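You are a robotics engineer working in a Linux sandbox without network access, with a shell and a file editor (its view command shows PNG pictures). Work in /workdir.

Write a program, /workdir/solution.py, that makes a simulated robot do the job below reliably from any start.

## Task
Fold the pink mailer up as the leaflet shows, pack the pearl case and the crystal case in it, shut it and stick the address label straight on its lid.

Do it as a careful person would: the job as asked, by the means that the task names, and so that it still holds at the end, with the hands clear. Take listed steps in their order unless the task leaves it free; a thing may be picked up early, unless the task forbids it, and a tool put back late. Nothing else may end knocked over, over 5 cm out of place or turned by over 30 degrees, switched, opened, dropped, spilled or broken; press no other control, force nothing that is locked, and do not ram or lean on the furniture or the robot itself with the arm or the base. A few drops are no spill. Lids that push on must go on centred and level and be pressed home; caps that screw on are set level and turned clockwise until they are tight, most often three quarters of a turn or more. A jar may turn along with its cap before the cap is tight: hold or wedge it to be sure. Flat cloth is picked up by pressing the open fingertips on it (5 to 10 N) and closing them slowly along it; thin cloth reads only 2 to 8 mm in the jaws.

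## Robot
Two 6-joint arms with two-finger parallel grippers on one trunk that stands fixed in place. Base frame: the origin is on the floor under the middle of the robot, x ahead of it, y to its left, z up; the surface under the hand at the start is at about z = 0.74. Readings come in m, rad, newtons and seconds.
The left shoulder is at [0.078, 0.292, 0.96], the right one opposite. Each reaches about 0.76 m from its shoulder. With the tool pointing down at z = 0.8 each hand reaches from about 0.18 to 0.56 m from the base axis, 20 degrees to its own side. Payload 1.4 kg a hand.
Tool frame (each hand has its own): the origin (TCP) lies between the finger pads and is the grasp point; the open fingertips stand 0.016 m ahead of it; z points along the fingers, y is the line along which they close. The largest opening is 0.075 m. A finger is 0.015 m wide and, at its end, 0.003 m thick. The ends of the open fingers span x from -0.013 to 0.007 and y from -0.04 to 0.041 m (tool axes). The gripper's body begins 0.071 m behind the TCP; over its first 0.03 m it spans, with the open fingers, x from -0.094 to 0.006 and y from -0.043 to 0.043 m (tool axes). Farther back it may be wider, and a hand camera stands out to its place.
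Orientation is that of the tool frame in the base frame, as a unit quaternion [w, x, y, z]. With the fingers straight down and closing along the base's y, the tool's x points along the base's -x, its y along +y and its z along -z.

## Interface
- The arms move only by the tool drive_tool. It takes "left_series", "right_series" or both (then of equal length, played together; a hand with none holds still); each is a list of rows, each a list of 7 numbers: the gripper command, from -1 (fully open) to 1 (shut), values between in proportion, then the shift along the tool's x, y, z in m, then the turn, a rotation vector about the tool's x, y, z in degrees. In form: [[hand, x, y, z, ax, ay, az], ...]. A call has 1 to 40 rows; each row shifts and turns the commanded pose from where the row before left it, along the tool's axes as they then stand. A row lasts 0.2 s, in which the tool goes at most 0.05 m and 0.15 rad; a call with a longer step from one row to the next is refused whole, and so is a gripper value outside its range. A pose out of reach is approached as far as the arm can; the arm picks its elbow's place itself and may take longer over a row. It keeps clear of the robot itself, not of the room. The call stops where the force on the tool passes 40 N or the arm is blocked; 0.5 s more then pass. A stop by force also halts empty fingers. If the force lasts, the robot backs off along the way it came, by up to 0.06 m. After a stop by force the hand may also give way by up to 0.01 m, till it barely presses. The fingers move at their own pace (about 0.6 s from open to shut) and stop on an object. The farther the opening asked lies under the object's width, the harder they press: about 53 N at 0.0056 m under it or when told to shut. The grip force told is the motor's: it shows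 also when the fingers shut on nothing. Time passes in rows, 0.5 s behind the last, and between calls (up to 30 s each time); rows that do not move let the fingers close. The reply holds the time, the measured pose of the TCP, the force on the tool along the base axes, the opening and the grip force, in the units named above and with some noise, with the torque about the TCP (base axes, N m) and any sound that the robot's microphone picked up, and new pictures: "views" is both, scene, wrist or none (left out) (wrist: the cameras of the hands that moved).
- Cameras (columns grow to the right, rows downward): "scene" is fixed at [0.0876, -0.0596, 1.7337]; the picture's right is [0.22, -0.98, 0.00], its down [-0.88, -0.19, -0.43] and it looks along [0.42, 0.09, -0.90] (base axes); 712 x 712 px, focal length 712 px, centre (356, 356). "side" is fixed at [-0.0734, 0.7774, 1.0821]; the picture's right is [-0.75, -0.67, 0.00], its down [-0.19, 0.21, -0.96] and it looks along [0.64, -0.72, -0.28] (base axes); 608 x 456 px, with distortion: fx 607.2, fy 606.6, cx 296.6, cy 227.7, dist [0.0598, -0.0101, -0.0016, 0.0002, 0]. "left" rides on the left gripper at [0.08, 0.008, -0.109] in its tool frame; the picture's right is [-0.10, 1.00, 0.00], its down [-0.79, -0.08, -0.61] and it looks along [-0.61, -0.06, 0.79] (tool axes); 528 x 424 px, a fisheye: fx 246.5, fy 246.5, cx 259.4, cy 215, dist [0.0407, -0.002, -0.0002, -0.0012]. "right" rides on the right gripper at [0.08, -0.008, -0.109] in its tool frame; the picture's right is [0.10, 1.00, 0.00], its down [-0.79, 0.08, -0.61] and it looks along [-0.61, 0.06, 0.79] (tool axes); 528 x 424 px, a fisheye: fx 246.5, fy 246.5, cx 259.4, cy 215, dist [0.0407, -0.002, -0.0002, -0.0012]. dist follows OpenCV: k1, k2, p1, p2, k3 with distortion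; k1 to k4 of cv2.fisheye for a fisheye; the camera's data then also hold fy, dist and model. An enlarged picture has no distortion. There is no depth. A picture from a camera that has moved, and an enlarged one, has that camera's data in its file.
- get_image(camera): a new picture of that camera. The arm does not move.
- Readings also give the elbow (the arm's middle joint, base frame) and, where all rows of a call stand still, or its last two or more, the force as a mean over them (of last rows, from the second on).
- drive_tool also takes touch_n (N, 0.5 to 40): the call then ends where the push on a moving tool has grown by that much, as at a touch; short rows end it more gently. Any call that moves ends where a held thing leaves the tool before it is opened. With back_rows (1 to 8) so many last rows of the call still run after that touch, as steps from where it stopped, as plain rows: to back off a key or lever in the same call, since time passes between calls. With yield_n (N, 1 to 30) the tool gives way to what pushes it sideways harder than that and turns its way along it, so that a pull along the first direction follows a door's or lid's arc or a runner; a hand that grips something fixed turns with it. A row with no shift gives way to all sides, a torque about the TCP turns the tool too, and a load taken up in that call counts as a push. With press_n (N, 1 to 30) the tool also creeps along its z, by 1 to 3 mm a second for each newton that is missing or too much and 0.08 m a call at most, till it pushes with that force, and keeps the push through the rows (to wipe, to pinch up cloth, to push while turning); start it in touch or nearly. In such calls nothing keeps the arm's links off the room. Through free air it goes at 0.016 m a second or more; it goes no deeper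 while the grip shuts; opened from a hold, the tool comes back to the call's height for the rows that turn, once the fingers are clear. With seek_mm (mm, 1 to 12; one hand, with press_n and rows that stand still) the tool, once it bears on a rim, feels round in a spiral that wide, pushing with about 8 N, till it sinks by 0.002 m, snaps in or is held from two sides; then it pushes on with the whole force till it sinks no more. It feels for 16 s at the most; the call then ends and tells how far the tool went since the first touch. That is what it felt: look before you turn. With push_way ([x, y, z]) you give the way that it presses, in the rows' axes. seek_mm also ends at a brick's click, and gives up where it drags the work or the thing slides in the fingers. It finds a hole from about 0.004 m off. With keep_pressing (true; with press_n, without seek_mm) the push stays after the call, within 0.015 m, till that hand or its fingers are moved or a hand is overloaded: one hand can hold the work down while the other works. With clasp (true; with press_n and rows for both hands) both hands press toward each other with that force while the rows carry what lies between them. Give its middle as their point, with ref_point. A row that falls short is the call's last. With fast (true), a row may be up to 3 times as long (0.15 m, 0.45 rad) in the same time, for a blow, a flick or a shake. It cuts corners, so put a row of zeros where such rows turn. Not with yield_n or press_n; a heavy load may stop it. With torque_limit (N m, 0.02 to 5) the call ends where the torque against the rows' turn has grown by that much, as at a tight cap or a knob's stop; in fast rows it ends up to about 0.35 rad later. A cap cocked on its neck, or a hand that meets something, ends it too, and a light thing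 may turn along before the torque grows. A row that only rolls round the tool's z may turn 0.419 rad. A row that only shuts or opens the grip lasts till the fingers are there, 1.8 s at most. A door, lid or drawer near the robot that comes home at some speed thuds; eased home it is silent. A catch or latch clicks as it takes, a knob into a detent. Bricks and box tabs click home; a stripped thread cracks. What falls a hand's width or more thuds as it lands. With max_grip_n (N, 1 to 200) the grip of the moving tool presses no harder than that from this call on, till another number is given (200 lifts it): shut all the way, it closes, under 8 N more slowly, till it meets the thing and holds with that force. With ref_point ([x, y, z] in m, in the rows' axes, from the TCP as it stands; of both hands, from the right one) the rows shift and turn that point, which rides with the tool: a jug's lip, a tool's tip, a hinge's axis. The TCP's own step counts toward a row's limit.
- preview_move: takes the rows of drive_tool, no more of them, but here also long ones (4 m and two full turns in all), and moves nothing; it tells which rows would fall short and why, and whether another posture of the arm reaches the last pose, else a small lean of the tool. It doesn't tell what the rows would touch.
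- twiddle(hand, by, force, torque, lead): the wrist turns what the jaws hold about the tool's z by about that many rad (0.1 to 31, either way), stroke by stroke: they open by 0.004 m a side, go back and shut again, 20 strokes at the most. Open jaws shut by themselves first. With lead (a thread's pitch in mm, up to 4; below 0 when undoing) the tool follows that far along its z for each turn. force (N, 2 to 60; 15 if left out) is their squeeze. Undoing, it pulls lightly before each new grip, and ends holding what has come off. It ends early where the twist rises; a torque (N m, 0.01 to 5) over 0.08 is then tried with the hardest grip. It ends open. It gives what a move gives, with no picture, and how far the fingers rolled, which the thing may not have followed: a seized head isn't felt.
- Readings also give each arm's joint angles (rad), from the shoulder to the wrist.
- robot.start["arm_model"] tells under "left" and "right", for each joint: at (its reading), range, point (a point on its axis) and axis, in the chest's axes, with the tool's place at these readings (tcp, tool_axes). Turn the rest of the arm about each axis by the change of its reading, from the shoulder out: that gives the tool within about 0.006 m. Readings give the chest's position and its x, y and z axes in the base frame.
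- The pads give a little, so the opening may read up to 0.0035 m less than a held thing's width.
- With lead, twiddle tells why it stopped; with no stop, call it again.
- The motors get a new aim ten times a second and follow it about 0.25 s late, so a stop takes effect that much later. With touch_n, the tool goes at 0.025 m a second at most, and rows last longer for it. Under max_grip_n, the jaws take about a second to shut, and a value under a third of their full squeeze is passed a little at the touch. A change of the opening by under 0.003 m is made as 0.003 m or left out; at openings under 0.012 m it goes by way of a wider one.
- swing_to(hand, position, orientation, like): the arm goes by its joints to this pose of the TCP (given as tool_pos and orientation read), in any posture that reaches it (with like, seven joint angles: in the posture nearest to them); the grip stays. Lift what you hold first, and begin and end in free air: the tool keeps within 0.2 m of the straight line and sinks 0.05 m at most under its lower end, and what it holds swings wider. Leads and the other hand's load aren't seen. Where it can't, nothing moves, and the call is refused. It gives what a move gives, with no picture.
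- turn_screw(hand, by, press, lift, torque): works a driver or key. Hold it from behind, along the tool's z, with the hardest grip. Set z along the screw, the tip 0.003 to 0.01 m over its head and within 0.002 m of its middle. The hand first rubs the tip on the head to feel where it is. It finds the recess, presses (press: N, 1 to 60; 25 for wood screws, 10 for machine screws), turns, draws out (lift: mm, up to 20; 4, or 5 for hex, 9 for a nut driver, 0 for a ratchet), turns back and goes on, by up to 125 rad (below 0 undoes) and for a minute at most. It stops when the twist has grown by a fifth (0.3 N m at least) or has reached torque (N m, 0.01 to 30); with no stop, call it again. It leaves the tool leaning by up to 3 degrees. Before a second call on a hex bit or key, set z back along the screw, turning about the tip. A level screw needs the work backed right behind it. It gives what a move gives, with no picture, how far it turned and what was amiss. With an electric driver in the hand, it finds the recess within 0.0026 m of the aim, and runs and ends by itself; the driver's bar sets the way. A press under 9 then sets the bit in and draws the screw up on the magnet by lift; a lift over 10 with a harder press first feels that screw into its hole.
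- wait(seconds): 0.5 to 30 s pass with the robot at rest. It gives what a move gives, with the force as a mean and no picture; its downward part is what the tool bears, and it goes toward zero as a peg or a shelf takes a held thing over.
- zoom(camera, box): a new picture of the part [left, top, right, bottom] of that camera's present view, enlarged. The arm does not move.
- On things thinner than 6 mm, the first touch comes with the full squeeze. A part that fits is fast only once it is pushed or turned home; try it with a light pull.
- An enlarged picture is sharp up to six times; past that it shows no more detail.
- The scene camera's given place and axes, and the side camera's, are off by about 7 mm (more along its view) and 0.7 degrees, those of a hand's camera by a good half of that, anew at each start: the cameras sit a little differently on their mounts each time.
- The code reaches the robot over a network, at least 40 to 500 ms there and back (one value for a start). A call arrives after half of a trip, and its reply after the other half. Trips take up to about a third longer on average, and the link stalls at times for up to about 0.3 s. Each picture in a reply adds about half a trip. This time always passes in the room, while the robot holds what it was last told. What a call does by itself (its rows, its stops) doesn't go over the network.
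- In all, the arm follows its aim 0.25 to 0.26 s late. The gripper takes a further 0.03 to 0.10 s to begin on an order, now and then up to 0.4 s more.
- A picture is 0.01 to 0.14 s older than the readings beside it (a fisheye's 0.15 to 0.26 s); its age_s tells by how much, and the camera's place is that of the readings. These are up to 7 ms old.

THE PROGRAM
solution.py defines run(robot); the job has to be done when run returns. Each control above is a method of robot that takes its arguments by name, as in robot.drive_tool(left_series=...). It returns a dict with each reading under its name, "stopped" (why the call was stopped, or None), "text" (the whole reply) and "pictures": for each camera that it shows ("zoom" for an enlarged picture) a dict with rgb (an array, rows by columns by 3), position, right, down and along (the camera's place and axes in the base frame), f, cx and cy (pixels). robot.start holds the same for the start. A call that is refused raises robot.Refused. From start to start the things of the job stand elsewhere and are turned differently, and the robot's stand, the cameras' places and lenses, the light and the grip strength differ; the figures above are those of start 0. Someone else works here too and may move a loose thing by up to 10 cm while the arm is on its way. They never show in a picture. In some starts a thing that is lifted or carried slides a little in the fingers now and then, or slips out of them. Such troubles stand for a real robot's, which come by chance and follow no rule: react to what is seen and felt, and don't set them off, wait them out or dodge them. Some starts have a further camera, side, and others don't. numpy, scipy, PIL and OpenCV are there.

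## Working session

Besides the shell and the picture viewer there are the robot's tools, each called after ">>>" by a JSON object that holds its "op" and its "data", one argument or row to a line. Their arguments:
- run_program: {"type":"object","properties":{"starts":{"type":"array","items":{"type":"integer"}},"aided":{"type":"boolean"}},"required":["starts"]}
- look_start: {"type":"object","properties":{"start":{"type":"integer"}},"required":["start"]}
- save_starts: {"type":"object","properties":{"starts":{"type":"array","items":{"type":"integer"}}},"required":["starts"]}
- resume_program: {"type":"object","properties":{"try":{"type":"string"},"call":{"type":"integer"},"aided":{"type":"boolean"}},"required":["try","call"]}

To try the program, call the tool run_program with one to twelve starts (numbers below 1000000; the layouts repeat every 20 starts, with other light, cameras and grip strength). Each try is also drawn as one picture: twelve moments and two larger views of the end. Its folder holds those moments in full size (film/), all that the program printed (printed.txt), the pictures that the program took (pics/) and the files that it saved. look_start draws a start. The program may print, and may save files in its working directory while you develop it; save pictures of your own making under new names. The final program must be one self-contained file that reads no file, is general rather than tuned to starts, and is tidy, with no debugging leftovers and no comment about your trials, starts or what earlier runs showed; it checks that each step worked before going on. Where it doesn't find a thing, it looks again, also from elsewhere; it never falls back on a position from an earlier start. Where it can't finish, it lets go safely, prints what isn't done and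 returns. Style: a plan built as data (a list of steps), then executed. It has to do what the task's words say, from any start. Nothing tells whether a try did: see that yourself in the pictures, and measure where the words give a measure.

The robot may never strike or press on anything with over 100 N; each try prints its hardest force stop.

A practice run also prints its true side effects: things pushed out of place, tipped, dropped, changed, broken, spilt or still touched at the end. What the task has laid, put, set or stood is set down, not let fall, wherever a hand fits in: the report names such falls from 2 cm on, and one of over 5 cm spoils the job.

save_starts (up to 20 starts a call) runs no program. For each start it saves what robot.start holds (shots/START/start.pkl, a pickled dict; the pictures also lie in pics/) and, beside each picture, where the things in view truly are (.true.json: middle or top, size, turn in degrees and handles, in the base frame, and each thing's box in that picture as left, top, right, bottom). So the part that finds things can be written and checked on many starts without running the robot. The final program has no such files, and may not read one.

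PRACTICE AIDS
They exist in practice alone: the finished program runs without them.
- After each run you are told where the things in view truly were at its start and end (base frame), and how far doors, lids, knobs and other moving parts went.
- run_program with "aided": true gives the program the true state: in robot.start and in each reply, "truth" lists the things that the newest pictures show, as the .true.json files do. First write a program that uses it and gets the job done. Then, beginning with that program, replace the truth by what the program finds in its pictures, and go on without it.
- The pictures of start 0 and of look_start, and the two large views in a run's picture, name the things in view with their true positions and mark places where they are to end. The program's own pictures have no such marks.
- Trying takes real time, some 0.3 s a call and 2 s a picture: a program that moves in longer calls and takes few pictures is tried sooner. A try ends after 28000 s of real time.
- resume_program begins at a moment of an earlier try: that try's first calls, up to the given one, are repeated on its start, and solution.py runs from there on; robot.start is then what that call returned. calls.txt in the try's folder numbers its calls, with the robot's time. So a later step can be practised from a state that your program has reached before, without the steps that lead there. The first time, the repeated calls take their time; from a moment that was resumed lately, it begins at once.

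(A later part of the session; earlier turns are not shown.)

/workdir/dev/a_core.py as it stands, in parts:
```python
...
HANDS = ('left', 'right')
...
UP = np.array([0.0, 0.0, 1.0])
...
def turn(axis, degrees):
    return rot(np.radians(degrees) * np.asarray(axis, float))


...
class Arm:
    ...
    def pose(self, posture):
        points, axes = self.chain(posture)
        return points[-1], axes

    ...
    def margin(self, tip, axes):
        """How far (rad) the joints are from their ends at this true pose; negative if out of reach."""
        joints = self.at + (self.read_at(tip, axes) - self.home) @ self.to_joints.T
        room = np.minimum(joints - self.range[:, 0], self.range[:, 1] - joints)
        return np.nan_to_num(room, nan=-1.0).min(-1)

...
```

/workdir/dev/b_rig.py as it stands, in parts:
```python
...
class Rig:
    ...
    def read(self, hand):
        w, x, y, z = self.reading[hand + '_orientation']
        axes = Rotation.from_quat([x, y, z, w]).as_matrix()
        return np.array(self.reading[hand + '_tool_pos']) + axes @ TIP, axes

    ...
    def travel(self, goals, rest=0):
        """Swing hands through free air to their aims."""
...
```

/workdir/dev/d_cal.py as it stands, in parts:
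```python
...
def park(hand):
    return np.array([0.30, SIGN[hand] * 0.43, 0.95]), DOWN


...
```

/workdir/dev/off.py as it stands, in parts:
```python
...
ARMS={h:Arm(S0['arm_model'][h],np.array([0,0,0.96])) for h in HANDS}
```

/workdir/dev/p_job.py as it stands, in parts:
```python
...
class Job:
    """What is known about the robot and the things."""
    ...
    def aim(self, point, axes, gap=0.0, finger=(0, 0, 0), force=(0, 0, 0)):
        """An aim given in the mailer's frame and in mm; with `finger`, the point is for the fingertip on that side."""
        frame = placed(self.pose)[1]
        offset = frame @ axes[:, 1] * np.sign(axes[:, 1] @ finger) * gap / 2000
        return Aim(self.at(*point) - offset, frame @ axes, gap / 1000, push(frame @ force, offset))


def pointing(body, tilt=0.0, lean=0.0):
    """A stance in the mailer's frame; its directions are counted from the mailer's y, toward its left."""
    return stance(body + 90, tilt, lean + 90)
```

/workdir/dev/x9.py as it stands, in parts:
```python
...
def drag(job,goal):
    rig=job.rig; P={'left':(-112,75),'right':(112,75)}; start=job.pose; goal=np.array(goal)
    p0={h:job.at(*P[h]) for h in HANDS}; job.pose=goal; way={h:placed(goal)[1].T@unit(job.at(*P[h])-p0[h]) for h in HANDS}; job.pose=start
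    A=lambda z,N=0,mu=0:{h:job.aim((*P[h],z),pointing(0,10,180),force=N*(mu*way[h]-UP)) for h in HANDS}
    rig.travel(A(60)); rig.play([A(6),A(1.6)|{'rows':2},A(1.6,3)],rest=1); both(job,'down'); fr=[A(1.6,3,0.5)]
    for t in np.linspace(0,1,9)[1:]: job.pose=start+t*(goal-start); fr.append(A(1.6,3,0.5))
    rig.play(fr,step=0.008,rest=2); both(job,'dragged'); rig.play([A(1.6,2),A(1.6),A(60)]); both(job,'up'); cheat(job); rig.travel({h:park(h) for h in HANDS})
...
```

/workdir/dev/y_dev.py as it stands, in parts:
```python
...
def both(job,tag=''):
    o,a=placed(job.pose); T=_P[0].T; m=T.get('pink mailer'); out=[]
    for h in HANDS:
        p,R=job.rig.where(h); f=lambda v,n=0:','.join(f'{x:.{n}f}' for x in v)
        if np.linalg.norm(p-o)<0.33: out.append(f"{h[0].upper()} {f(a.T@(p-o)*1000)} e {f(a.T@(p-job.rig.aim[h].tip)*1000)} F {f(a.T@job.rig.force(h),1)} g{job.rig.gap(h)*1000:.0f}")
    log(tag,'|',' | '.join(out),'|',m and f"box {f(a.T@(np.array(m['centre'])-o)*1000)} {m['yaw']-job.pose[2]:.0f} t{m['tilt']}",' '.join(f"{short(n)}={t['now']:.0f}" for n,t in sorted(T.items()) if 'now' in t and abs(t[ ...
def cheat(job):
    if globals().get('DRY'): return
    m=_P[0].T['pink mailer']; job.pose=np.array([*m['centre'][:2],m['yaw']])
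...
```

```bash
cd /workdir/dev; cat c_flat.py d_cal.py e_card.py p_job.py y_dev.py x9.py
```

```text
# ---------------------------------------------------------------- the flat blank in pictures

def mirrored(half):
    return np.array(half + [(-x, y) for x, y in half[::-1] if x]) / 1000


EAR = [(89.4, 54.7), (133, 54.7), (137, 58.7), (137, 88.8), (112.3, 103), (89.4, 104.7)]
WING = [(82.4, 108), (90, 109.5), (98, 113.5), (104.5, 119), (115, 131), (127.7, 151), (127.7, 185.3), (82.4, 201)]
TUCK = [(77.5, 207), (77.5, 233), (75.5, 241.5), (70.5, 249), (63.5, 253.3), (55.5, 254.7)]
NOTCH = [(0, -95.3), (5.5, -96.8), (9.5, -100.8), (11, -106.3)]
OUTLINE = mirrored(
    NOTCH + [(89.4, -106.3)] + [(x, -y) for x, y in EAR[:0:-1]]
    + [(92, -54.7), (92, -53), (146.7, -53), (146.7, -49.7), (204.7, -46.6), (204.7, -37.5), (207, -36),
       (207, 36), (204.7, 37.5), (204.7, 46.6), (146.7, 49.7), (146.7, 53), (92, 53), (92, 54.7)]
    + EAR[1:] + [(89.4, 106.3), (82.4, 106.3)] + WING + [(82.4, 207)] + TUCK)
SLOTS = [np.array([(x + a, y + b) for a, b in ((-2.1, -11), (-2.1, 11), (2.1, 11), (2.1, -11))]) / 1000
         for x in (-86.3, 86.3) for y in (-27.3, 27.3)]
CARD = 0.0016


def edge_points(polygons, step=0.004):
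    """Points along the edges of level polygons, and the edges' directions."""
    points, directions = [], []
    for polygon in polygons:
        for a, b in zip(polygon, np.roll(polygon, -1, 0)):
            length = np.linalg.norm(b - a)
            if length > 0.007:
                along = np.arange(0.002, length - 0.0015, step)
                along += (length - along[-1] - along[0]) / 2
                points += list(a + along[:, None] * (b - a) / length)
                directions += [(b - a) / length] * len(along)
    return np.c_[points, np.zeros(len(points))], np.c_[directions, np.zeros(len(points))]


def blank_edges():
    points, directions = edge_points([OUTLINE] + SLOTS)
    x, y = np.abs(points[:, 0]), np.abs(points[:, 1])
    clear = (x < 0.206) & ~((np.abs(y - 0.054) < 0.0015) & (x < 0.137))
    return points[clear] + CARD * UP, directions[clear]


def placed(pose):
    """Origin and axes of something that lies on the table at (x, y, turn in degrees)."""
    return np.array([pose[0], pose[1], TABLE]), turn(UP, pose[2])


def pinkness(rgb):
    """1 on the mailer's card and 0 elsewhere, whatever the light."""
    smooth = cv2.GaussianBlur(rgb.astype(np.float32), (0, 0), 0.7)
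    red, green, blue = np.moveaxis(smooth, -1, 0)
    tint = (red + blue - 2 * green) / (red + green + blue + 120)
    card = tint[(red > 110) & (tint > 0.05)]
    level = 0.5 * np.median(card) if card.size > 100 else 0.05
    return np.clip(tint / level - 0.5, 0, 1) * np.clip((red - 55) / 40, 0, 1), smooth


def find_blank(view):
    """The pose of the flat blank that best covers the pink in the picture, and the share that is seen."""
    pixel = 0.005
    plan, grid = view.plan((0.35, 0.0), 0.55, pixel, TABLE)
    pink, smooth = pinkness(plan)
    wood = (smooth[..., 0] > 1.2 * smooth[..., 1]) & (smooth[..., 2] < 0.85 * smooth[..., 1])
    score = (pink - 0.15 - wood * (1 - pink)).astype(np.float32)
    best = (-np.inf,)
    for angle in range(-180, 180, 3):
        shape = np.zeros((111, 111), np.float32)
        corners = OUTLINE @ turn(UP, angle)[:2, :2].T / pixel + 55
        cv2.fillPoly(shape, [np.round(corners[:, ::-1] * 16).astype(np.int32)], 1.0, cv2.LINE_8, 4)
        _, top, _, (column, row) = cv2.minMaxLoc(cv2.matchTemplate(score, shape, cv2.TM_CCORR))
        best = max(best, (top / shape.sum(), *grid[row + 55, column + 55, :2], angle))
    return np.array(best[1:]), best[0]


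def fit_to_blank(view, pose, reaches=(30, 20, 12, 8, 5, 3, 3, 2)):
    """Shift and turn the view's camera till the flat blank's edges fit. Returns how many edge points do."""
    origin, axes = placed(pose)
    points, directions = blank_edges()
    points, directions = origin + points @ axes.T, directions @ axes.T
    pink, smooth = pinkness(view.rgb)
    light = 0.4 * smooth[..., 0] + 0.6 * smooth[..., 2]
    dark = (smooth[..., 0] < 60).astype(np.float32)
    pivot = view.position + view.axes[:, 2] * (view.position[2] - TABLE) * 0.8
    for reach in reaches:
        pixels = view.project(points)
        tangent = unit(view.project(points + 0.001 * directions) - pixels)
        normal = np.c_[-tangent[:, 1], tangent[:, 0]]
        stride = max(0.25, reach / 20)
        k = int(round(max(1.0, reach / 8) / stride))
        offsets = np.arange(-int(reach / stride) - 2 * k, int(reach / stride) + 2 * k + 1) * stride
        lines = pixels[:, None] + offsets[:, None] * normal[:, None]
        p, b, d = (view.sample(image, lines) for image in (pink, light, dark))
        offsets = offsets[2 * k:-2 * k]
        step = (p[:, :-4 * k] + p[:, k:-3 * k] - p[:, 3 * k:-k] - p[:, 4 * k:]) / 2
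        if reach <= 5:
            merit = (b[:, k:-3 * k] - b[:, 3 * k:-k]) / (b[:, :-4 * k] + 20) * (step > 0.25) / 0.08
        else:
            merit = step * (1 - np.maximum(d[:, 4 * k:], d[:, 3 * k:-k])) * (1 - 0.3 * np.abs(offsets) / reach) / 0.4
        miss, good = peaks(merit, offsets)
        good &= view.inside(pixels) & ((points - view.position) @ view.axes[:, 2] > 0.02)
        if good.sum() < 15:
            return 0
        slopes = []
        for nudge in np.eye(6) * 1e-4:
            moved = (points[good] - pivot - nudge[:3]) @ rot(nudge[3:]) + pivot
            slopes.append(((view.project(moved) - pixels[good]) * normal[good]).sum(1) / 1e-4)
        prior = np.diag([2500.0] * 3 + [100.0] * 3) * (10 if reach > 8 else 1)
        change, left = robust_step(np.array(slopes).T, miss[good], max(0.35, reach / 6), prior)
        view.position = pivot + rot(change[3:]) @ (view.position - pivot) + change[:3]
        view.axes = rot(change[3:]) @ view.axes
        pivot = pivot + change[:3]
    return int((np.abs(left) < 0.7).sum())


def peaks(merit, offsets):
    """Where each row of merits is highest, and whether that is a true peak above 1."""
    top = merit.argmax(1)
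    inner = np.clip(top, 1, merit.shape[1] - 2)
    a, b, c = (merit[np.arange(len(top)), inner + i] for i in (-1, 0, 1))
    fine = np.clip(0.5 * (a - c) / (a - 2 * b + c - 1e-9), -1, 1)
    return offsets[inner] + fine * (offsets[1] - offsets[0]), (b > 1) & (top == inner)


def robust_step(slopes, miss, scale, prior, pull=0.0):
    change = np.zeros(slopes.shape[1])
    for widen in (3, 3, 2, 1, 1, 1, 1):
        weight = 1 / (1 + ((miss - slopes @ change) / (scale * widen)) ** 2) ** 2 / scale ** 2
        change = np.linalg.solve(slopes.T @ (slopes * weight[:, None]) + prior, slopes.T @ (weight * miss) + pull)
    return change, miss - slopes @ change


# ---------------------------------------------------------------- calibration on the blank

SIGN = {'left': 1, 'right': -1}
TRUNK_PITCH = -0.019
NAIL = np.array([0.006, 0.0016, -0.0003])   # the fingertip's corner that a hand camera sees, from TIP
SURVEY = [  # ahead, toward the hand's own side, height, body, tilt, lean
    (0.00, 0.08, 0.10, 0, 0, 0), (0.04, 0.00, 0.09, 45, 25, 90), (0.06, -0.10, 0.09, 10, 30, 150),
    (-0.05, -0.08, 0.10, -50, 20, 60), (0.07, 0.03, 0.09, -80, 30, 180), (0.04, 0.10, 0.11, -20, 20, -140),
    (0.00, 0.10, 0.09, 40, 15, -70)]


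def park(hand):
    return np.array([0.30, SIGN[hand] * 0.43, 0.95]), DOWN


def nail_pixel(view):
    """Where the dark finger that enters an enlarged picture from below ends."""
    red = cv2.GaussianBlur(view.rgb[..., 0], (0, 0), 1.5)
    height, width = red.shape
    ground = np.median(red[:height // 4])
    finger = np.percentile(red[-height // 8:], 10)
    _, labels = cv2.connectedComponents((red < (ground + finger) / 2).astype(np.uint8))
    found = np.bincount(labels[-1], minlength=2)[1:]
    if not found.any() or np.percentile(red[:height // 3], 2) < 1.4 * finger + 15:
        return None
    rows, columns = np.nonzero(labels == found.argmax() + 1)
    top = rows.min()
    end = columns[rows == top + int(view.focal[0] * 0.005)]
    if top < 5 or not 0.008 < (np.ptp(end) + 1) / view.focal[0] < 0.045:
        return None
    return np.array([end.mean() + 0.5, top])


def sight_nails(rig, hand, view):
    """Rays from the hand's camera to the corners of its fingertips: (point in the tool frame, ray)."""
    tip, axes = rig.read(hand)
    gap = rig.reading[hand + '_finger_gap']
    rays = []
    for side in ((-1, 1) if gap > 0.01 else (0,)):
        corner = NAIL * [1, side, 1] + [0, side * gap / 2, 0]
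        close = rig.enlarge(hand, view.project(tip + axes @ (corner - [0, 0, 0.002])), 24)
        pixel = nail_pixel(close)
        if pixel is not None:
            rays.append((corner, unit(np.r_[(pixel - close.centre) / close.focal, 1])))
    return rays


def sight_blank(rig, hand, view, pose):
    """The arm's posture as read, and its camera's pose in the blank's frame as seen."""
    arm = rig.arms[hand]
    posture = arm.posture(*arm.tool_under(view))
    arm.correct(view)
    if fit_to_blank(view, pose) < 70:
        return None
    origin, axes = placed(pose)
    return hand, posture, axes.T @ (view.position - origin), axes.T @ view.axes


def solve_calibration(rig, sights, nails, pose):
    """Fit the arms' errors, the cameras' mounts and the blank's pose to the sights. Returns the pose and each misfit."""
    columns = {h: [np.array(c) for c in zip(*(sight[1:] for sight in sights if sight[0] == h))] for h in HANDS}
    spread = np.r_[np.tile([0.03, 0.015, 0.02, 0.05, 0.04, 0.07] + [0.004] * 3 + [0.005] * 3 + [0.004, 0.006], 2),
                   0.02, 0.02, 0.03]

    def unpack(x):
        for i, hand in enumerate(HANDS):
            arm, own = rig.arms[hand], x[14 * i:14 * i + 14]
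            arm.offsets, arm.lean = own[:6], rot([own[12], own[13] + TRUNK_PITCH, 0])
            arm.mount = (arm.stated[0] + own[6:9], rot(own[9:12]) @ arm.stated[1])
        return pose + x[28:] * [1, 1, 57.3]

    def misfit(x):
        origin, axes = placed(unpack(x))
        errors, rays = [], []
        for hand, (postures, positions, cameras) in columns.items():
            arm = rig.arms[hand]
            tips, tools = arm.pose_at(postures)
            seen = axes @ cameras @ arm.mount[1].T
            errors.append(np.c_[(origin + positions @ axes.T - seen @ arm.mount[0] - tips) / 0.0007,
                                rotvec(seen @ tools.transpose(0, 2, 1)) / 0.002])
            rays += [(unit((corner - arm.mount[0]) @ arm.mount[1]) - ray) / 0.0015 for corner, ray in nails[hand]]
        return np.concatenate([np.vstack(errors).ravel(), *rays, x / spread])

    fit = least_squares(misfit, np.zeros(31), loss='soft_l1', f_scale=1.5, x_scale=0.01)
    return unpack(fit.x), np.linalg.norm(fit.fun[:6 * len(sights)].reshape(-1, 6)[:, :3], axis=1) * 0.0007


def calibrate(job):
    """Show the blank to both hand cameras from several postures and learn how far the readings are off."""
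    rig = job.rig
    rig.travel({h: (*park(h), OPENING) for h in HANDS})
    for _ in range(3):
        pose, share = find_blank(rig.picture('scene'))
        if share < 0.3:
            continue
        middle = np.clip(pose[:2] + 0.05 * heading(pose[2] + 90)[:2], [0.33, -0.05], [0.38, 0.05])
        sights, nails = [], {h: [] for h in HANDS}
        for hand in HANDS:
            side = SIGN[hand]
            for i, (ahead, aside, height, body, tilt, lean) in enumerate(SURVEY):
                tip = np.array([middle[0] + ahead, middle[1] + side * aside, TABLE + height])
                rig.travel({hand: (tip, stance(side * body, tilt, side * lean), OPENING * (i != 1))}, rest=3)
                view = rig.picture(hand)
                if len(nails[hand]) < 5:
                    nails[hand] += sight_nails(rig, hand, view)
                sights.append(sight_blank(rig, hand, view, pose))
            rig.travel({hand: park(hand)})
        sights = [sight for sight in sights if sight]
        if min(sum(sight[0] == h for sight in sights) for h in HANDS) < 5:
            continue
        job.pose, misfit = solve_calibration(rig, sights, nails, pose)
        log('calibration', job.pose, np.round(misfit * 1000, 1), [len(nails[h]) for h in HANDS],
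            [(np.degrees(a.offsets).round(1), ((a.mount[0] - a.stated[0]) * 1000).round(1)) for a in rig.arms.values()])
        if np.sort(misfit)[-2] < 0.003 and all(fix_camera(job, name) or name != 'scene' for name in job.fixed):
            return
    raise Trouble('the flat mailer was not found')


def fix_camera(job, name):
    """Find a fixed camera's true pose from where it shows the blank."""
    view = job.rig.picture(name)
    if name == 'scene':
        view = job.rig.enlarge(name, view.project(placed(job.pose)[0] + 0.07 * heading(job.pose[2] + 90)),
                               0.25 * view.focal[0] / np.linalg.norm(view.position - placed(job.pose)[0]))
    stated = view.position
    count = fit_to_blank(view, job.pose, (45, 30, 20, 12, 8, 5, 3, 3, 2))
    log('camera', name, count, view.position - stated)
    job.fixed[name] = (view.position, view.axes) if count > 90 and np.linalg.norm(view.position - stated) < 0.06 else None
    return job.fixed[name] is not None


# ---------------------------------------------------------------- the mailer as hinged panels

def cut_panels():
    """Each panel's parent, a point on its crease, the way it runs from there when flat, and its outline (mm)."""
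    def band(half, near, far):
        return [(-half, near), (half, near), (half, far), (-half, far)]

    def both(half):
        return [tuple(p) for p in mirrored(half) * 1000]

    panels = {'base': (None, (0, 0), (0, 0), band(92, -52.4, 52.4)),
              'front': ('base', (0, -52.4), (0, -1), both(NOTCH + [(89.4, -106.3), (89.4, -52.4)])),
              'back': ('base', (0, 52.4), (0, 1), band(89.4, 52.4, 106.4)),
              'lid': ('back', (0, 106.4), (0, 1), band(82.4, 106.4, 207.3)),
              'tuck': ('lid', (0, 207.3), (0, 1), both(TUCK))}
    parts = [('front ear', 'front', 89.4, [(x, -y) for x, y in EAR]), ('back ear', 'back', 89.4, EAR),
             ('wing', 'lid', 82.4, WING), ('outer', 'base', 92, [(92, -53), (146.6, -53), (146.6, 53), (92, 53)]),
             ('top', 'outer', 146.6, [(146.6, -49.7), (152.4, -49.7), (152.4, 49.7), (146.6, 49.7)]),
             ('inner', 'top', 152.4, [(152.4, -49.7), (204.7, -46.6), (204.7, 46.6), (152.4, 49.7)])]
    for side, way in (('left', -1), ('right', 1)):
        for name, parent, crease, outline in parts:
            panels[f'{side} {name}'] = (parent if parent in panels else f'{side} {parent}', (way * crease, 0), (way, 0),
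                                        [(way * x, y) for x, y in outline])
    return panels


PANELS = cut_panels()
PIVOT = 0.8     # height of the creases' axes over the table, mm


def fold(angles):
    """Turn and shift (mm) that take each panel from the flat blank to its place at these crease angles."""
    moves = {'base': (np.eye(3), np.zeros(3))}
    for name, (parent, crease, way, _) in list(PANELS.items())[1:]:
        spin, point = turn(np.cross([*way, 0], UP), angles.get(name, 0.0)), np.array([*crease, PIVOT])
        axes, shift = moves[parent]
        moves[name] = (axes @ spin, axes @ (point - spin @ point) + shift)
    return moves


def on_panel(name, point, angles):
    """Where a point of the flat blank (mm) lies when it is folded."""
    axes, shift = fold(angles)[name]
    return axes @ point + shift


# ---------------------------------------------------------------- the job

class Job:
    """What is known about the robot and the things."""

    def __init__(self, robot):
        self.rig = Rig(robot)
        self.fixed = {name: None for name in robot.start['pictures'] if name not in HANDS}
        self.pose = None

    def at(self, x, y, z=0.0):
        """A point given in mm in the mailer's frame."""
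        origin, axes = placed(self.pose)
        return origin + axes @ np.array([x, y, z]) / 1000

    def aim(self, point, axes, gap=0.0, finger=(0, 0, 0), force=(0, 0, 0)):
        """An aim given in the mailer's frame and in mm; with `finger`, the point is for the fingertip on that side."""
        frame = placed(self.pose)[1]
        offset = frame @ axes[:, 1] * np.sign(axes[:, 1] @ finger) * gap / 2000
        return Aim(self.at(*point) - offset, frame @ axes, gap / 1000, push(frame @ force, offset))


def pointing(body, tilt=0.0, lean=0.0):
    """A stance in the mailer's frame; its directions are counted from the mailer's y, toward its left."""
    return stance(body + 90, tilt, lean + 90)

# ================================================================ dev harness
import pickle, os, traceback, sys, base64, zlib
np.set_printoptions(precision=4,suppress=True,linewidth=220)
_LOG=[None]; _P=[None]
def log(*a):
    if _LOG[0] is None: _LOG[0]=open('log.txt','a')
    print(f'[{_P[0].n if _P[0] else 0}]',*a,file=_LOG[0],flush=True)
class Proxy:
    def __init__(s,r,n=0): s.r=r; s.n=n; s.start=r.start; s.Refused=r.Refused; s.T={}; s.last=r.start; s.eat(r.start)
    def eat(s,rep):
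        s.T={t['name'].replace('pink mailer ',''):t for t in rep.get('truth',[])}; s.last=rep
    def __getattr__(s,k):
        f=getattr(s.r,k)
        def g(**kw):
            s.n+=1; rep=f(**kw); s.eat(rep)
            extra=[l for l in rep['text'].split('\n') if l and not l.startswith(('left_','right_','time','chest','left joints','right joints','stops so far'))]
            if k=='drive_tool' and (extra or rep['stopped']): log('  !!',str(extra)[:200])
            return rep
        return g
def short(n): return ''.join(w[0] for w in n.split())
def truth(tag=''):
    T=_P[0].T; m=T.get('pink mailer')
    log('   T',tag,m and (m['centre'],m['yaw'],m['tilt']),' '.join(f"{short(n)}={t['now']:.0f}" for n,t in sorted(T.items()) if 'now' in t and abs(t['now'])>0.5))
def state(job,hand,tag=''):
    o,a=placed(job.pose); p,R=job.rig.where(hand); c=job.rig.aim[hand].tip
    log('   S',tag,hand,'at',np.round(a.T@(p-o)*1000,1),'aim',np.round(a.T@(c-o)*1000,1),'F',np.round(a.T@job.rig.force(hand),1),'gap',job.rig.reading[hand+'_finger_gap'])
def both(job,tag=''):
    o,a=placed(job.pose); T=_P[0].T; m=T.get('pink mailer'); out=[]
    for h in HANDS:
        p,R=job.rig.where(h); f=lambda v,n=0:','.join(f'{x:.{n}f}' for x in v)
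        if np.linalg.norm(p-o)<0.33: out.append(f"{h[0].upper()} {f(a.T@(p-o)*1000)} e {f(a.T@(p-job.rig.aim[h].tip)*1000)} F {f(a.T@job.rig.force(h),1)} g{job.rig.gap(h)*1000:.0f}")
    log(tag,'|',' | '.join(out),'|',m and f"box {f(a.T@(np.array(m['centre'])-o)*1000)} {m['yaw']-job.pose[2]:.0f} t{m['tilt']}",' '.join(f"{short(n)}={t['now']:.0f}" for n,t in sorted(T.items()) if 'now' in t and abs(t['now'])>1.5))
def cheat(job):
    if globals().get('DRY'): return
    m=_P[0].T['pink mailer']; job.pose=np.array([*m['centre'][:2],m['yaw']])
def peek(job,point=(0,0,30),half=0.13,cam='side'):
    o,a=placed(job.pose); P=o+a@np.array(point)/1000; v=job.dev_cams[cam]
    return job.rig.enlarge(cam,v.project(P),half*v.focal[0]/np.linalg.norm(P-v.position))
def dump(job,i):
    r=job.rig.robot; job.rig.robot=None
    pickle.dump((job.__dict__|{'rig':job.rig.__dict__|{'arms':{h:a.__dict__ for h,a in job.rig.arms.items()},'aim':{h:tuple(a) for h,a in job.rig.aim.items()}},'dev_cams':{k:v.__dict__|{'rgb':v.rgb[:1,:1]} for k,v in job.dev_cams.items()}},i,r.n),open(f'ck_{i:02d}.pkl','wb')); job.rig.robot=r
def make(cls,d): o=cls.__new__(cls); o.__dict__.update(d); return o
REC=[]
_play=Rig.play
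def _rec(s,*a,**k):
    r=_play(s,*a,**k)
    for h in HANDS: REC.append((h,s.arms[h].posture(*s.command[h]),s.arms[h].posture(*s.read(h)),s.force(h),k.get('rest',0),_P[0].n))
    return r
Rig.play=_rec
def run(robot):
    first=0
    if RESUME:
        d,first,n=pickle.loads(zlib.decompress(base64.b64decode(RESUME))); _P[0]=robot=Proxy(robot,n)
        job=make(Job,d); job.rig=make(Rig,d['rig']); job.rig.arms={h:make(Arm,a) for h,a in d['rig']['arms'].items()}; job.rig.robot=robot; job.rig.aim={h:Aim(*a) for h,a in job.rig.aim.items()}
        job.dev_cams={k:make(View,v) for k,v in d['dev_cams'].items()}
    else:
        _P[0]=robot=Proxy(robot); job=Job(robot); job.dev_cams={k:View(p) for k,p in robot.start['pictures'].items()}
    try:
        for i,(name,fn,*args) in enumerate(PLAN):
            if i<first: continue
            if i>=STOP: break
            log('=== step',i,name); fn(job,*args); truth('end'); dump(job,i+1)
    except Exception:
        t=traceback.format_exc().split('\n'); log('Traceback',' < '.join(l.strip()[18:] for l in t[::-1] if l.startswith('  File'))[:150],t[-2])
    pickle.dump(REC,open('rec.pkl','wb'))
X,Y=np.eye(3)[:2]
def ang(n): return _P[0].T[n]['now']
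def crease(name,along):
    _,p,w,o=PANELS[name]; n=np.array([*w,0.]); e=np.abs(np.cross(n,UP)); p=np.array([*p,0.])
    return p+e*along+1.6*UP,n,((np.array(o)-p[:2])@n[:2]).max()
def flip(job,h,name,along,body,most,d=3,press=14):
    rig=job.rig; H,n,L=crease(name,along); g=L+d; R=lambda a: turn(np.cross(n,UP),a)@pointing(body)
    heel=lambda out,z,F=0*UP: job.aim(H+n*(L+out)+(z-1.6)*UP,R(-4),g,n,F)
    rig.travel({h:heel(3,70)}); rig.play([{h:heel(3,4)}],rest=2); rig.settle(h)
    rig.play([{h:heel(3,0,-2*UP)},{h:heel(-2,0,-2*UP-2*n),'rows':7}],rest=1)
    H=H+n*(placed(job.pose)[1].T@(rig.where(h)[0]-heel(0,0).tip)@n)*1000
    toe=lambda a,gap,F,z=0: job.aim(H-n*d+z*UP,R(a),gap,-n,-F*UP)
    rig.play([{h:toe(-1.5,g,press)._replace(push=push(-press*UP))}],rest=1)
    keep=lambda a: a._replace(gap=0.03)
    rig.play([{h:keep(Aim())}],rest=4,max_grip_n=11); g=rig.gap(h)*1000
    rig.play([{h:keep(toe(a,g-d*(1-np.cos(np.radians(a)))-a/30,press))} for a in np.linspace(2,most,most//3)],rest=1); both(job,'flip %.1f'%rig.reading[h+'_grasp_force']); g=rig.gap(h)*1000
    back=max(most-24,3)
    rig.play([{h:keep(toe(back,g,press*0.6))}],swing=0.08)
    rig.play([{h:toe(back,g+12,0,3),'rows':3},{h:toe(back,g+12,0,70)}],rest=1); both(job,'off'); cheat(job)
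def pinch(job,h,name,along,body,res):
    rig=job.rig; H,n,L=crease(name,along); g=min(74,L*np.cos(np.radians(res))+26); R=lambda a: turn(np.cross(n,UP),a)@pointing(body)
    toe=lambda a,gap,d,z: job.aim(H-n*d+z*UP,R(a),gap,-n)
    rig.travel({h:toe(0,g,14,70)}); rig.play([{h:toe(-10,g,14,14)}],rest=1); both(job,'straddle')
    rig.play([{h:toe(-10,26,3,8),'rows':5}],rest=1,max_grip_n=30); both(job,'half')
    rig.play([{h:toe(0,0,0,3),'rows':4}],rest=3); both(job,'pinched')
def bend(job,h,name,along,body,a,hold=0):
    rig=job.rig; H,n,L=crease(name,along); R=lambda a: turn(np.cross(n,UP),a)
    G=lambda a,gap=0: job.aim(H+R(a)@(3*UP),R(a)@pointing(body),gap)
    rig.play([{h:G(a)}],rest=2); both(job,'bent %d T %s'%(a,rig.reading[h+'_wrist_torque']))
    if hold: rig.robot.wait(seconds=hold)
    rig.play([{h:G(a-27)}],rest=1); both(job,' back')
    rig.play([{h:G(a-27,16)}],rest=3); both(job,' free')
def tuck(job):
    h='left'; a=(job,h,'tuck',-45,-90); rig=job.rig
    flip(*a,70); pinch(*a,43)
    for b,hold in((20,0),(20,0),(20,15),(30,0)):
        bend(*a,b,hold); rig.play([{h:Aim(gap=0)}],rest=3)
    job.pose=np.array([0.345,0,-90]); rig.play([{h:job.aim((-45,207.3,5),pointing(-90))}],step=0.01,rest=2); both(job,'slid')
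    rig.play([{h:Aim(gap=0.03),'rows':3},{h:job.aim((-45,207.3,80),pointing(-90),30)}]); cheat(job)
def pin(job,h,point,R,force=15):
    job.rig.travel({h:job.aim((*point,75),R)}); job.rig.play([{h:job.aim((*point,6),R)},{h:job.aim((*point,1.6),R),'rows':2},{h:job.aim((*point,1.6),R,force=-force*UP)}],rest=1); both(job,'pin')
def unpin(job,h):
    a=job.rig.aim[h]; job.rig.play([{h:Aim(push=FREE)},{h:Aim(a.tip+0.07*UP)}]); job.rig.travel({h:park(h)})
def front(job):
    h='left'; a=(job,h,'front',-55,-90); rig=job.rig
    flip(*a,38)
    R=pointing(-90,12,180); E=lambda th,out,low,F=0*UP: job.aim(on_panel('front',np.array([-55,-106.3,0]),{'front':th})-out*Y-low*UP,R,50,-Y,F)
    rig.travel({h:E(12,6,-40)}); pin(job,'right',(35,20),pointing(20,30,-60))
    rig.play([{h:E(12,6,9)}],rest=1); both(job,'behind')
    for th in(12,25,40,55,70,85,100):
        rig.play([{h:E(th,-2,9+th/8,Y*2.5)}],step=0.006,rest=1); both(job,th)
    rig.play([{h:E(70,0,20)}]); unpin(job,'right'); cheat(job); pinch(*a,70); bend(*a,27)
    rig.play([{h:job.aim((-55,-52.4,80),pointing(-90),16)}]); cheat(job)
def inner(job):
    for h,s in(('left',-1),('right',1)): flip(job,h,h+' inner',0,0,50,2); job.rig.travel({h:park(h)})
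def drag(job,goal):
    rig=job.rig; P={'left':(-112,75),'right':(112,75)}; start=job.pose; goal=np.array(goal)
    p0={h:job.at(*P[h]) for h in HANDS}; job.pose=goal; way={h:placed(goal)[1].T@unit(job.at(*P[h])-p0[h]) for h in HANDS}; job.pose=start
    A=lambda z,N=0,mu=0:{h:job.aim((*P[h],z),pointing(0,10,180),force=N*(mu*way[h]-UP)) for h in HANDS}
    rig.travel(A(60)); rig.play([A(6),A(1.6)|{'rows':2},A(1.6,3)],rest=1); both(job,'down'); fr=[A(1.6,3,0.5)]
    for t in np.linspace(0,1,9)[1:]: job.pose=start+t*(goal-start); fr.append(A(1.6,3,0.5))
    rig.play(fr,step=0.008,rest=2); both(job,'dragged'); rig.play([A(1.6,2),A(1.6),A(60)]); both(job,'up'); cheat(job); rig.travel({h:park(h) for h in HANDS})
PLAN=[('cal',calibrate),('drag',drag,(0.265,0.02,-90)),('tuck',tuck),('inner',inner),('front',front)]
```

```bash
cd /workdir/dev; cat clr.py off.py; ls /workdir/runs; ls /workdir/view | head -50; ls /workdir/start0/pics
```

```text
# offline clearance tool
from scipy.spatial import cKDTree
def _box(x,y,z,s=6):
    g=[np.linspace(a,b,max(2,int(abs(b-a)/s)+1)) for a,b in(x,y,z)]; P=np.stack(np.meshgrid(*g,indexing='ij'),-1); m=np.ones(P.shape[:3],bool); m[1:-1,1:-1,1:-1]=False; return P[m]
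def _cyl(a,b,r,s=7):
    a,b=np.array(a,float),np.array(b,float); d=unit(b-a); u=unit(np.cross(d,[0.3,0.5,0.8])); v=np.cross(d,u); t=np.linspace(0,6.283,int(6.283*r/s)+3)[:,None]; ring=np.cos(t)*u+np.sin(t)*v
    return np.vstack([p+r*ring for p in np.linspace(a,b,int(np.linalg.norm(b-a)/s)+2)]+[p+q*r*ring for p in(a,b) for q in(0.3,0.65)])
def hand_cloud(h,aim):
    g=aim.gap*500; f=[]
    for z in np.arange(0,88,3.0):
        x0=np.interp(z,[0,52,72,90],[-5,-55,-93,-93]); t=np.interp(z,[0,25,45,72,90],[2,7,14,26,27])
        for s in(-1,1): f+=[(x,s*(g+y),-z) for x in np.linspace(x0,7,int((7-x0)/5)+2) for y in((0,t) if z<72 else (0,min(t,max(43-g,8))))]
    f=np.array(f); P={'tip':f[f[:,2]>-30],'fin':f[f[:,2]<=-30],'plate':_box((-93,6),(-43,43),(-108,-88)),'motor':_cyl((-43,0,-105),(-43,0,-210),28),
      'cam':np.vstack([_cyl((-10,0,-138),(80,0,-138),6),_box((73,97),(-12+8*SIGN[h],12+8*SIGN[h]),(-147,-120))])}
    P={k:aim.tip+v@aim.axes.T/1000 for k,v in P.items()}
    pts,_=ARMS[h].chain(ARMS[h].posture(aim.tip,aim.axes))
    if not np.isnan(pts[1]).any():
        ax=unit(np.cross(np.cross(UP,unit((pts[0]-ARMS[h].foot)*[1,1,0])),pts[3]-pts[2])); ax*=np.sign(ax@(pts[3]-pts[1])+1e-9)
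        P['wrist']=np.vstack([_cyl(pts[3]*1000,(pts[3]+ax*0.1)*1000,33),_cyl(pts[3]*1000,pts[2]*1000,36)])/1000; P['fore']=_cyl(pts[2]*1000,pts[1]*1000,36,12)/1000
    return P
_FL={}
for n,(_,_,_,o) in PANELS.items():
    o=np.array(o,np.float32); g=np.stack(np.meshgrid(*[np.linspace(a,b,int((b-a)/2.5)+2) for a,b in zip(o.min(0),o.max(0))]),-1).reshape(-1,2)
    _FL[n]=np.array([(*p,0.8) for p in g if cv2.pointPolygonTest(o,(float(p[0]),float(p[1])),True)>-0.1])
BEAM=cKDTree(np.vstack([_box((50,170),(-430,430),(800,885),8),_box((0,90),(-200,200),(885,1150),10)])/1000)
def clear(pose,aims,angles,skip=()):
    """{what: mm}; skip = panels that fingers may touch"""
    o,a=placed(pose); M=fold(angles); out={}; C={h:hand_cloud(h,m) for h,m in aims.items()}
    T={n:cKDTree(o+(p@M[n][0].T+M[n][1])@a.T/1000) for n,p in _FL.items()}
    for h,parts in C.items():
        out[h[0]+':reach']=ARMS[h].margin(aims[h].tip,aims[h].axes)*100
        for k,p in parts.items():
            out[f'{h[0]}:{k}-beam']=BEAM.query(p,distance_upper_bound=0.06)[0].min()*1000-15
            if k!='tip': out[f'{h[0]}:{k}-table']=(p[:,2].min()-TABLE)*1000
            for n,t in T.items():
                if not(k in('tip','fin') and (n in skip or (h,n) in skip)): out[f'{h[0]}:{k}-{n}']=t.query(p,distance_upper_bound=0.04)[0].min()*1000
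    if len(C)==2:
        for k,p in C['left'].items():
            t=cKDTree(p)
            for j,q in C['right'].items(): out[f'{k}-{j}']=t.query(q,distance_upper_bound=0.07)[0].min()*1000-15
    return out
def worst(seq,lim=14,n=7):
    W={}
    for i,c in enumerate(seq):
        for k,v in c.items():
            if v<W.get(k,(lim,))[0]: W[k]=(v,i)
    return '  '.join(f'{k} {v:.0f}@{i}' for k,(v,i) in sorted(W.items(),key=lambda t:t[1])[:n]) or 'clear'
import glob,pickle,os
os.chdir('/workdir/dev')
exec(''.join(open(f).read() for f in sorted(glob.glob('[a-s]_*.py'))))
np.set_printoptions(precision=4,suppress=True,linewidth=220)
def log(*a): print(*a)
S0=pickle.load(open('/workdir/shots/0/start.pkl','rb'))
ARMS={h:Arm(S0['arm_model'][h],np.array([0,0,0.96])) for h in HANDS}
002_start0
003_start0
004_start0
005_start0
006_start0
007_start14
007_start15
007_start16
008_start14
009_start15
010_start15
011_start14
011_start15
011_start16
011_start35
012_start15
013_start15
014_start15
015_start15
016_start15
017_start15
018_start15
019_start15
020_start15
021_start15
022_start15
023_start15
024_start15
025_start15
026_start15
027_start15
028_start15
029_start15
030_start15
031_start15
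blank.png
leaf.png
leaf2.png
m.png
sc0.png
sc12.png
sc16.png
sc4.png
sc8.png
000_left.json
000_left.png
000_right.json
000_right.png
000_scene.json
000_scene.png
000_side.json
000_side.png
```

View /workdir/start0/pics/000_scene.png

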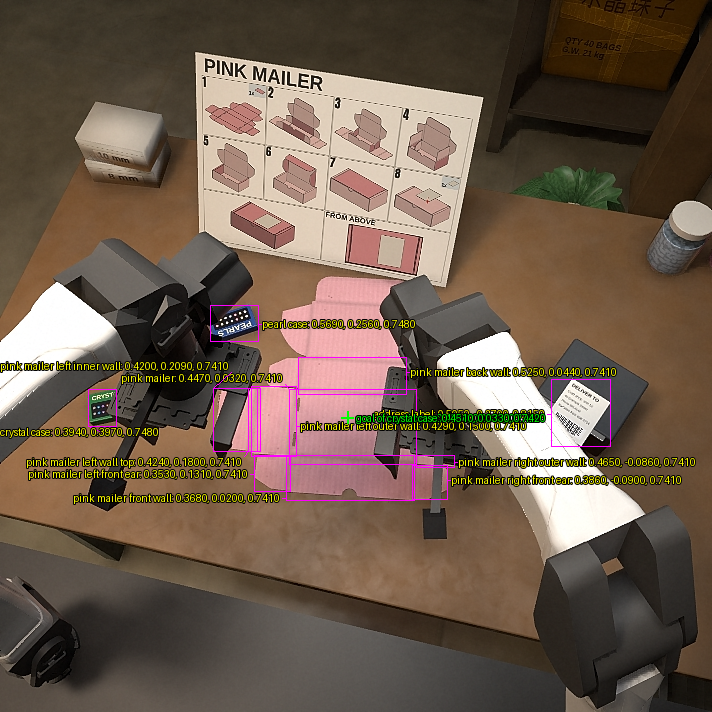

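View /workdir/view/leaf2.png

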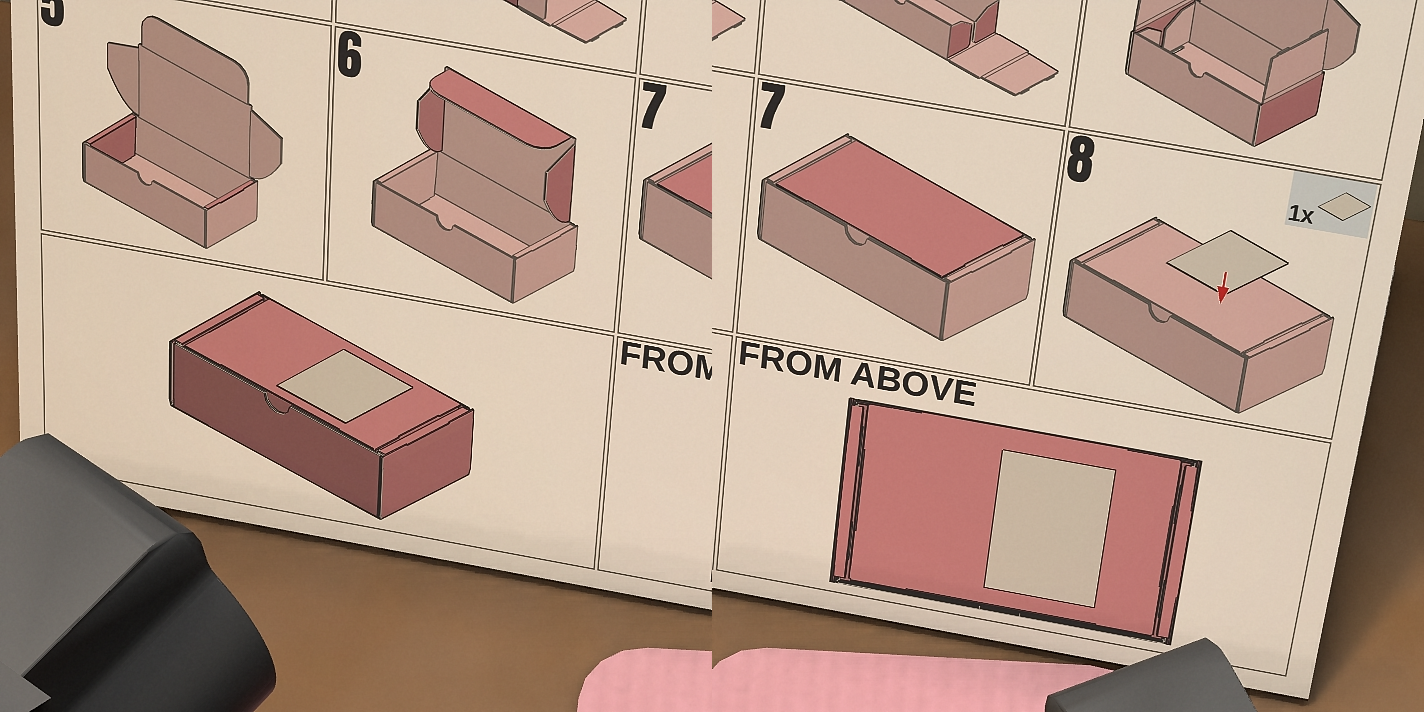

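View /workdir/start0/pics/000_side.png

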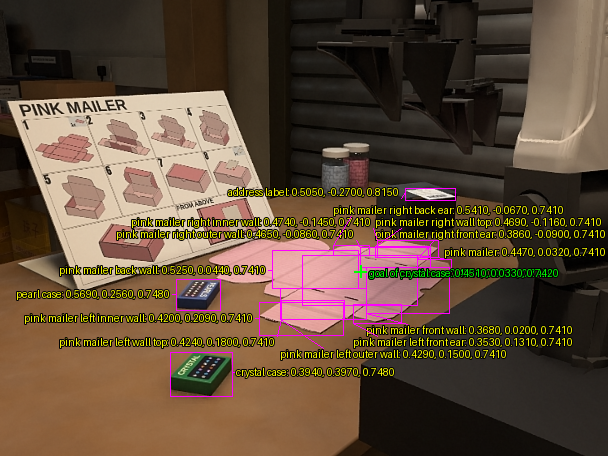

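```bash
cd /workdir/dev; cat > t_r2.py <<'E'
exec(open('off.py').read())
class J: pass
job=Job.__new__(Job)
for xb in (0.24,0.255,0.265,0.28):
  for yb in (0.0,0.04,0.08):
    job.pose=np.array([xb,yb,-90]); out=[]
    for along in(-45,-60):
      for z in(0,30,70):
        H=np.array([along,207.3,1.6]); n=np.array([0,1.,0]); R=turn(np.cross(n,UP),-4)@pointing(-90)
        a=job.aim(H+n*50+z*UP,R,50,n); out.append(ARMS['left'].margin(a.tip,a.axes))
    print(xb,yb,np.round(out,2))
E
python3 t_r2.py
```

```text
0.24 0.0 [ 0.27  0.18 -1.    0.34  0.26  0.11]
0.24 0.04 [0.42 0.34 0.22 0.46 0.38 0.26]
0.24 0.08 [0.52 0.44 0.32 0.55 0.47 0.35]
0.255 0.0 [-1.   -1.   -1.    0.22  0.12 -1.  ]
0.255 0.04 [0.34 0.26 0.11 0.39 0.31 0.18]
0.255 0.08 [0.45 0.37 0.25 0.49 0.41 0.28]
0.265 0.0 [-1. -1. -1. -1. -1. -1.]
0.265 0.04 [ 0.27  0.18 -0.04  0.33  0.25  0.1 ]
0.265 0.08 [0.41 0.32 0.19 0.44 0.36 0.23]
0.28 0.0 [-1. -1. -1. -1. -1. -1.]
0.28 0.04 [-1.   -1.   -1.    0.2   0.08 -1.  ]
0.28 0.08 [0.31 0.23 0.07 0.36 0.27 0.14]
```

```bash
cd /workdir/dev; sed -i "s/'tuck',-45,-90/'tuck',-50,-90/; s/(-45,207.3,5)/(-50,207.3,5)/; s/(-45,207.3,80)/(-50,207.3,60)/; s/drag,(0.265,0.02,-90)/drag,(0.26,0.06,-90)/; s/np.array(\[0.345,0,-90\])/np.array([0.30,0.06,-90])/; s/heel(3,70)/heel(3,50)/" x9.py; ./bld -r 026 1 x9.py; ./dry; cat /tmp/dry/log.txt | tail -5 | cut -c1-200
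```

```text
resume: try 026_start15 call 49
built 49283
Traceback , line 300, in play < , line 739, in _rec < , line 774, in flip < , line 813, in inner < , line 755, in run sol.Trouble: a pose lies out of the right arm's reach

[86]    T end ([0.27, 0.02, 0.74], -90, 0) 
[86] === step 3 inner
[92] flip 0.0 | L -126,13,-23 e 25,13,-35 F -0.2,0.1,-0.2 g30 | box 40,-30,0 0 t0 
[94] off | L -161,-0,80 e -0,-0,-0 F -0.2,0.1,-0.2 g42 | box 40,-30,0 0 t0 
[101] Traceback , line 300, in play < , line 739, in _rec < , line 774, in flip < , line 813, in inner < , line 755, in run sol.Trouble: a pose lies out of the right arm's reach
```

```bash
cd /workdir/dev; sed -i "s/('tuck',tuck),/('tuck',tuck),('drag',drag,(0.335,0.0,-90)),/; s/np.array(\[0.30,0.06,-90\])/np.array([0.27,0.06,-90])/" x9.py; ./bld -r 026 1 x9.py; ./dry; cat /tmp/dry/log.txt | tail -3 | cut -c1-200
```

```text
resume: try 026_start15 call 49
built 49313
dry ok
[140]  back | L -55,-53,4 e -0,-1,-1 F -0.2,0.1,-0.2 g0 | box -20,-65,0 0 t0 
[141]  free | L -55,-53,4 e -0,-1,-1 F -0.2,0.1,-0.2 g16 | box -20,-65,0 0 t0 
[142]    T end ([0.27, 0.02, 0.74], -90, 0) 
```

>>> {"op": "resume_program", "data": {
  "try": "026_start15",
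  "call": 49,
  "aided": true
}}

```text
start 15: the program ran to its end; ended at 95 s after 5 calls; force stops 0; side effects: none; picture: runs/032_start15/film.png
truly, at the start (base frame, m): pink mailer middle [0.354, 0.019, 0.741], turned -81.0 degrees; pearl case middle [0.572, 0.284, 0.748], turned 77.0 degrees; pink mailer inside top [0.358, 0.019, 0.742], turned -81.0 degrees; crystal case middle [0.456, 0.288, 0.748], turned 117.0 degrees; address label middle [0.562, -0.215, 0.815], turned -54.0 degrees; pink mailer right front ear middle [0.294, -0.104, 0.741], turned to -0.0 degrees (shut 90.0, open 0.0); pink mailer right outer wall middle [0.372, -0.1, 0.741], turned to -0.0 degrees (shut 90.0, open 0.0); pink mailer right wall top middle [0.377, -0.129, 0.741], turned to 0.0 degrees (shut 90.0, open 0.0); pink mailer right inner wall middle [0.382, -0.158, 0.741], turned to 0.0 degrees (shut 90.0, open 0.0); pink mailer front wall middle [0.276, 0.006, 0.741], turned to 0.0 degrees (shut 90.0, open 0.0); pink mailer right back ear middle [0.448, -0.08, 0.741], turned to 0.0 degrees (shut 90.0, open 0.0); pink mailer back wall middle [0.433, 0.031, 0.741], turned to -0.0 degrees (shut 90.0, open 0.0); pink mailer left inner wall middle [0.327, 0.196, 0.741], turned to 0.0 degrees (shut 90.0, open 0.0); pink mailer left wall top middle [0.331, 0.166, 0.741], turned to 0.0 degrees (shut 90.0, open 0.0); pink mailer left outer wall middle [0.336, 0.137, 0.741], turned to -0.0 degrees (shut 90.0, open 0.0); pink mailer right lid wing middle [0.527, -0.058, 0.741], turned to 0.0 degrees (shut 90.0, open 0.0)
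truly, at the end (base frame, m): pink mailer middle [0.283, 0.047, 0.741], turned -90.0 degrees; pearl case middle [0.572, 0.284, 0.748], turned 77.0 degrees; pink mailer inside top [0.287, 0.047, 0.743], turned -90.0 degrees; crystal case middle [0.456, 0.288, 0.748], turned 117.0 degrees; address label middle [0.562, -0.215, 0.815], turned -54.0 degrees; pink mailer left inner wall middle [0.283, 0.227, 0.741], turned to -0.0 degrees (shut 90.0, open 0.0); pink mailer left wall top middle [0.283, 0.197, 0.741], turned to -0.0 degrees (shut 90.0, open 0.0); pink mailer left outer wall middle [0.283, 0.167, 0.741], turned to 0.0 degrees (shut 90.0, open 0.0); pink mailer left back ear middle [0.361, 0.159, 0.741], turned to 0.0 degrees (shut 90.0, open 0.0); pink mailer left front ear middle [0.205, 0.159, 0.741], turned to 0.0 degrees (shut 90.0, open 0.0); pink mailer right inner wall middle [0.283, -0.132, 0.741], turned to 0.0 degrees (shut 90.0, open 0.0); pink mailer left lid wing middle [0.442, 0.15, 0.741], turned to 0.1 degrees (shut 90.0, open 0.0); pink mailer right wall top middle [0.283, -0.102, 0.741], turned to 0.0 degrees (shut 90.0, open 0.0); pink mailer right outer wall middle [0.283, -0.072, 0.741], turned to -0.0 degrees (shut 90.0, open 0.0); label feeder middle [0.596, -0.189, 0.777], turned -54.0 degrees; pink mailer right back ear middle [0.361, -0.064, 0.741], turned to 0.0 degrees (shut 90.0, open 0.0)
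truly, parts that move: pink mailer right front ear turns from 90 (shut) to 0 (open) degrees: -0 at the start, -0 to -0 on the way, -0 at the end; pink mailer right outer wall turns from 90 (shut) to 0 (open) degrees: -0 at the start, -0 to -0 on the way, -0 at the end; pink mailer right wall top turns from 90 (shut) to 0 (open) degrees: 0 at the start, 0 to 0 on the way, 0 at the end; pink mailer right inner wall turns from 90 (shut) to 0 (open) degrees: 0 at the start, 0 to 0 on the way, 0 at the end; pink mailer front wall turns from 90 (shut) to 0 (open) degrees: 0 at the start, 0 to 0 on the way, 0 at the end; pink mailer right back ear turns from 90 (shut) to 0 (open) degrees: 0 at the start, 0 to 0 on the way, 0 at the end; pink mailer back wall turns from 90 (shut) to 0 (open) degrees: -0 at the start, -0 to 0.1 on the way, 0 at the end; pink mailer left inner wall turns from 90 (shut) to 0 (open) degrees: 0 at the start, 0 to 0 on the way, -0 at the end
```

```bash
cd /workdir/dev; ./lg | grep -v ' T end'
```

```text
/workdir/runs/032_start15
[49] === step 1 drag
[51] down | L -112,74,1 e 0,-1,-0 F -0.2,-0.4,6.4 g0 | R 112,73,1 e 0,-2,-0 F 0.4,-1.3,3.3 g0 | box -1,1,1 0 t0 
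[52] dragged | L -105,89,2 e 7,14,0 F 1.9,3.8,8.6 g0 | R 108,82,2 e -4,7,0 F 0.2,1.8,5.6 g0 | box 13,27,1 1 t0 
[53] up | L -112,74,59 e -0,-1,-1 F 0.2,0.6,-0.8 g0 | R 112,75,58 e -0,0,-2 F 0.4,-1.8,-0.6 g0 | box 13,23,1 0 t0 
[54] === step 2 tuck
[54] Traceback , line 328, in arc < , line 334, in travel < , line 767, in flip < , line 793, in tuck < , line 755, in run <run_path>.Trouble: a pose lies out of the left arm's reach
```

```bash
cd /workdir/dev; python3 - <<'E'
s=open('x9.py').read()
s=s.replace("PLAN=[","""def drags(job,goal):
    goal=np.array(goal)
    for i in range(3):
        if np.linalg.norm(job.pose[:2]-goal[:2])<0.006 or (i and globals().get('DRY')): break
        drag(job,goal+(goal-job.pose)*[.2,.2,0]*(not globals().get('DRY')))
    job.rig.travel({h:park(h) for h in HANDS})
PLAN=[""").replace("'drag',drag,","'drag',drags,").replace("both(job,'up'); cheat(job); rig.travel({h:park(h) for h in HANDS})","both(job,'up'); cheat(job)")
open('x9.py','w').write(s)
E
./bld -r 026 1 x9.py; ./dry
```

```text
resume: try 026_start15 call 49
built 49560
dry ok
```

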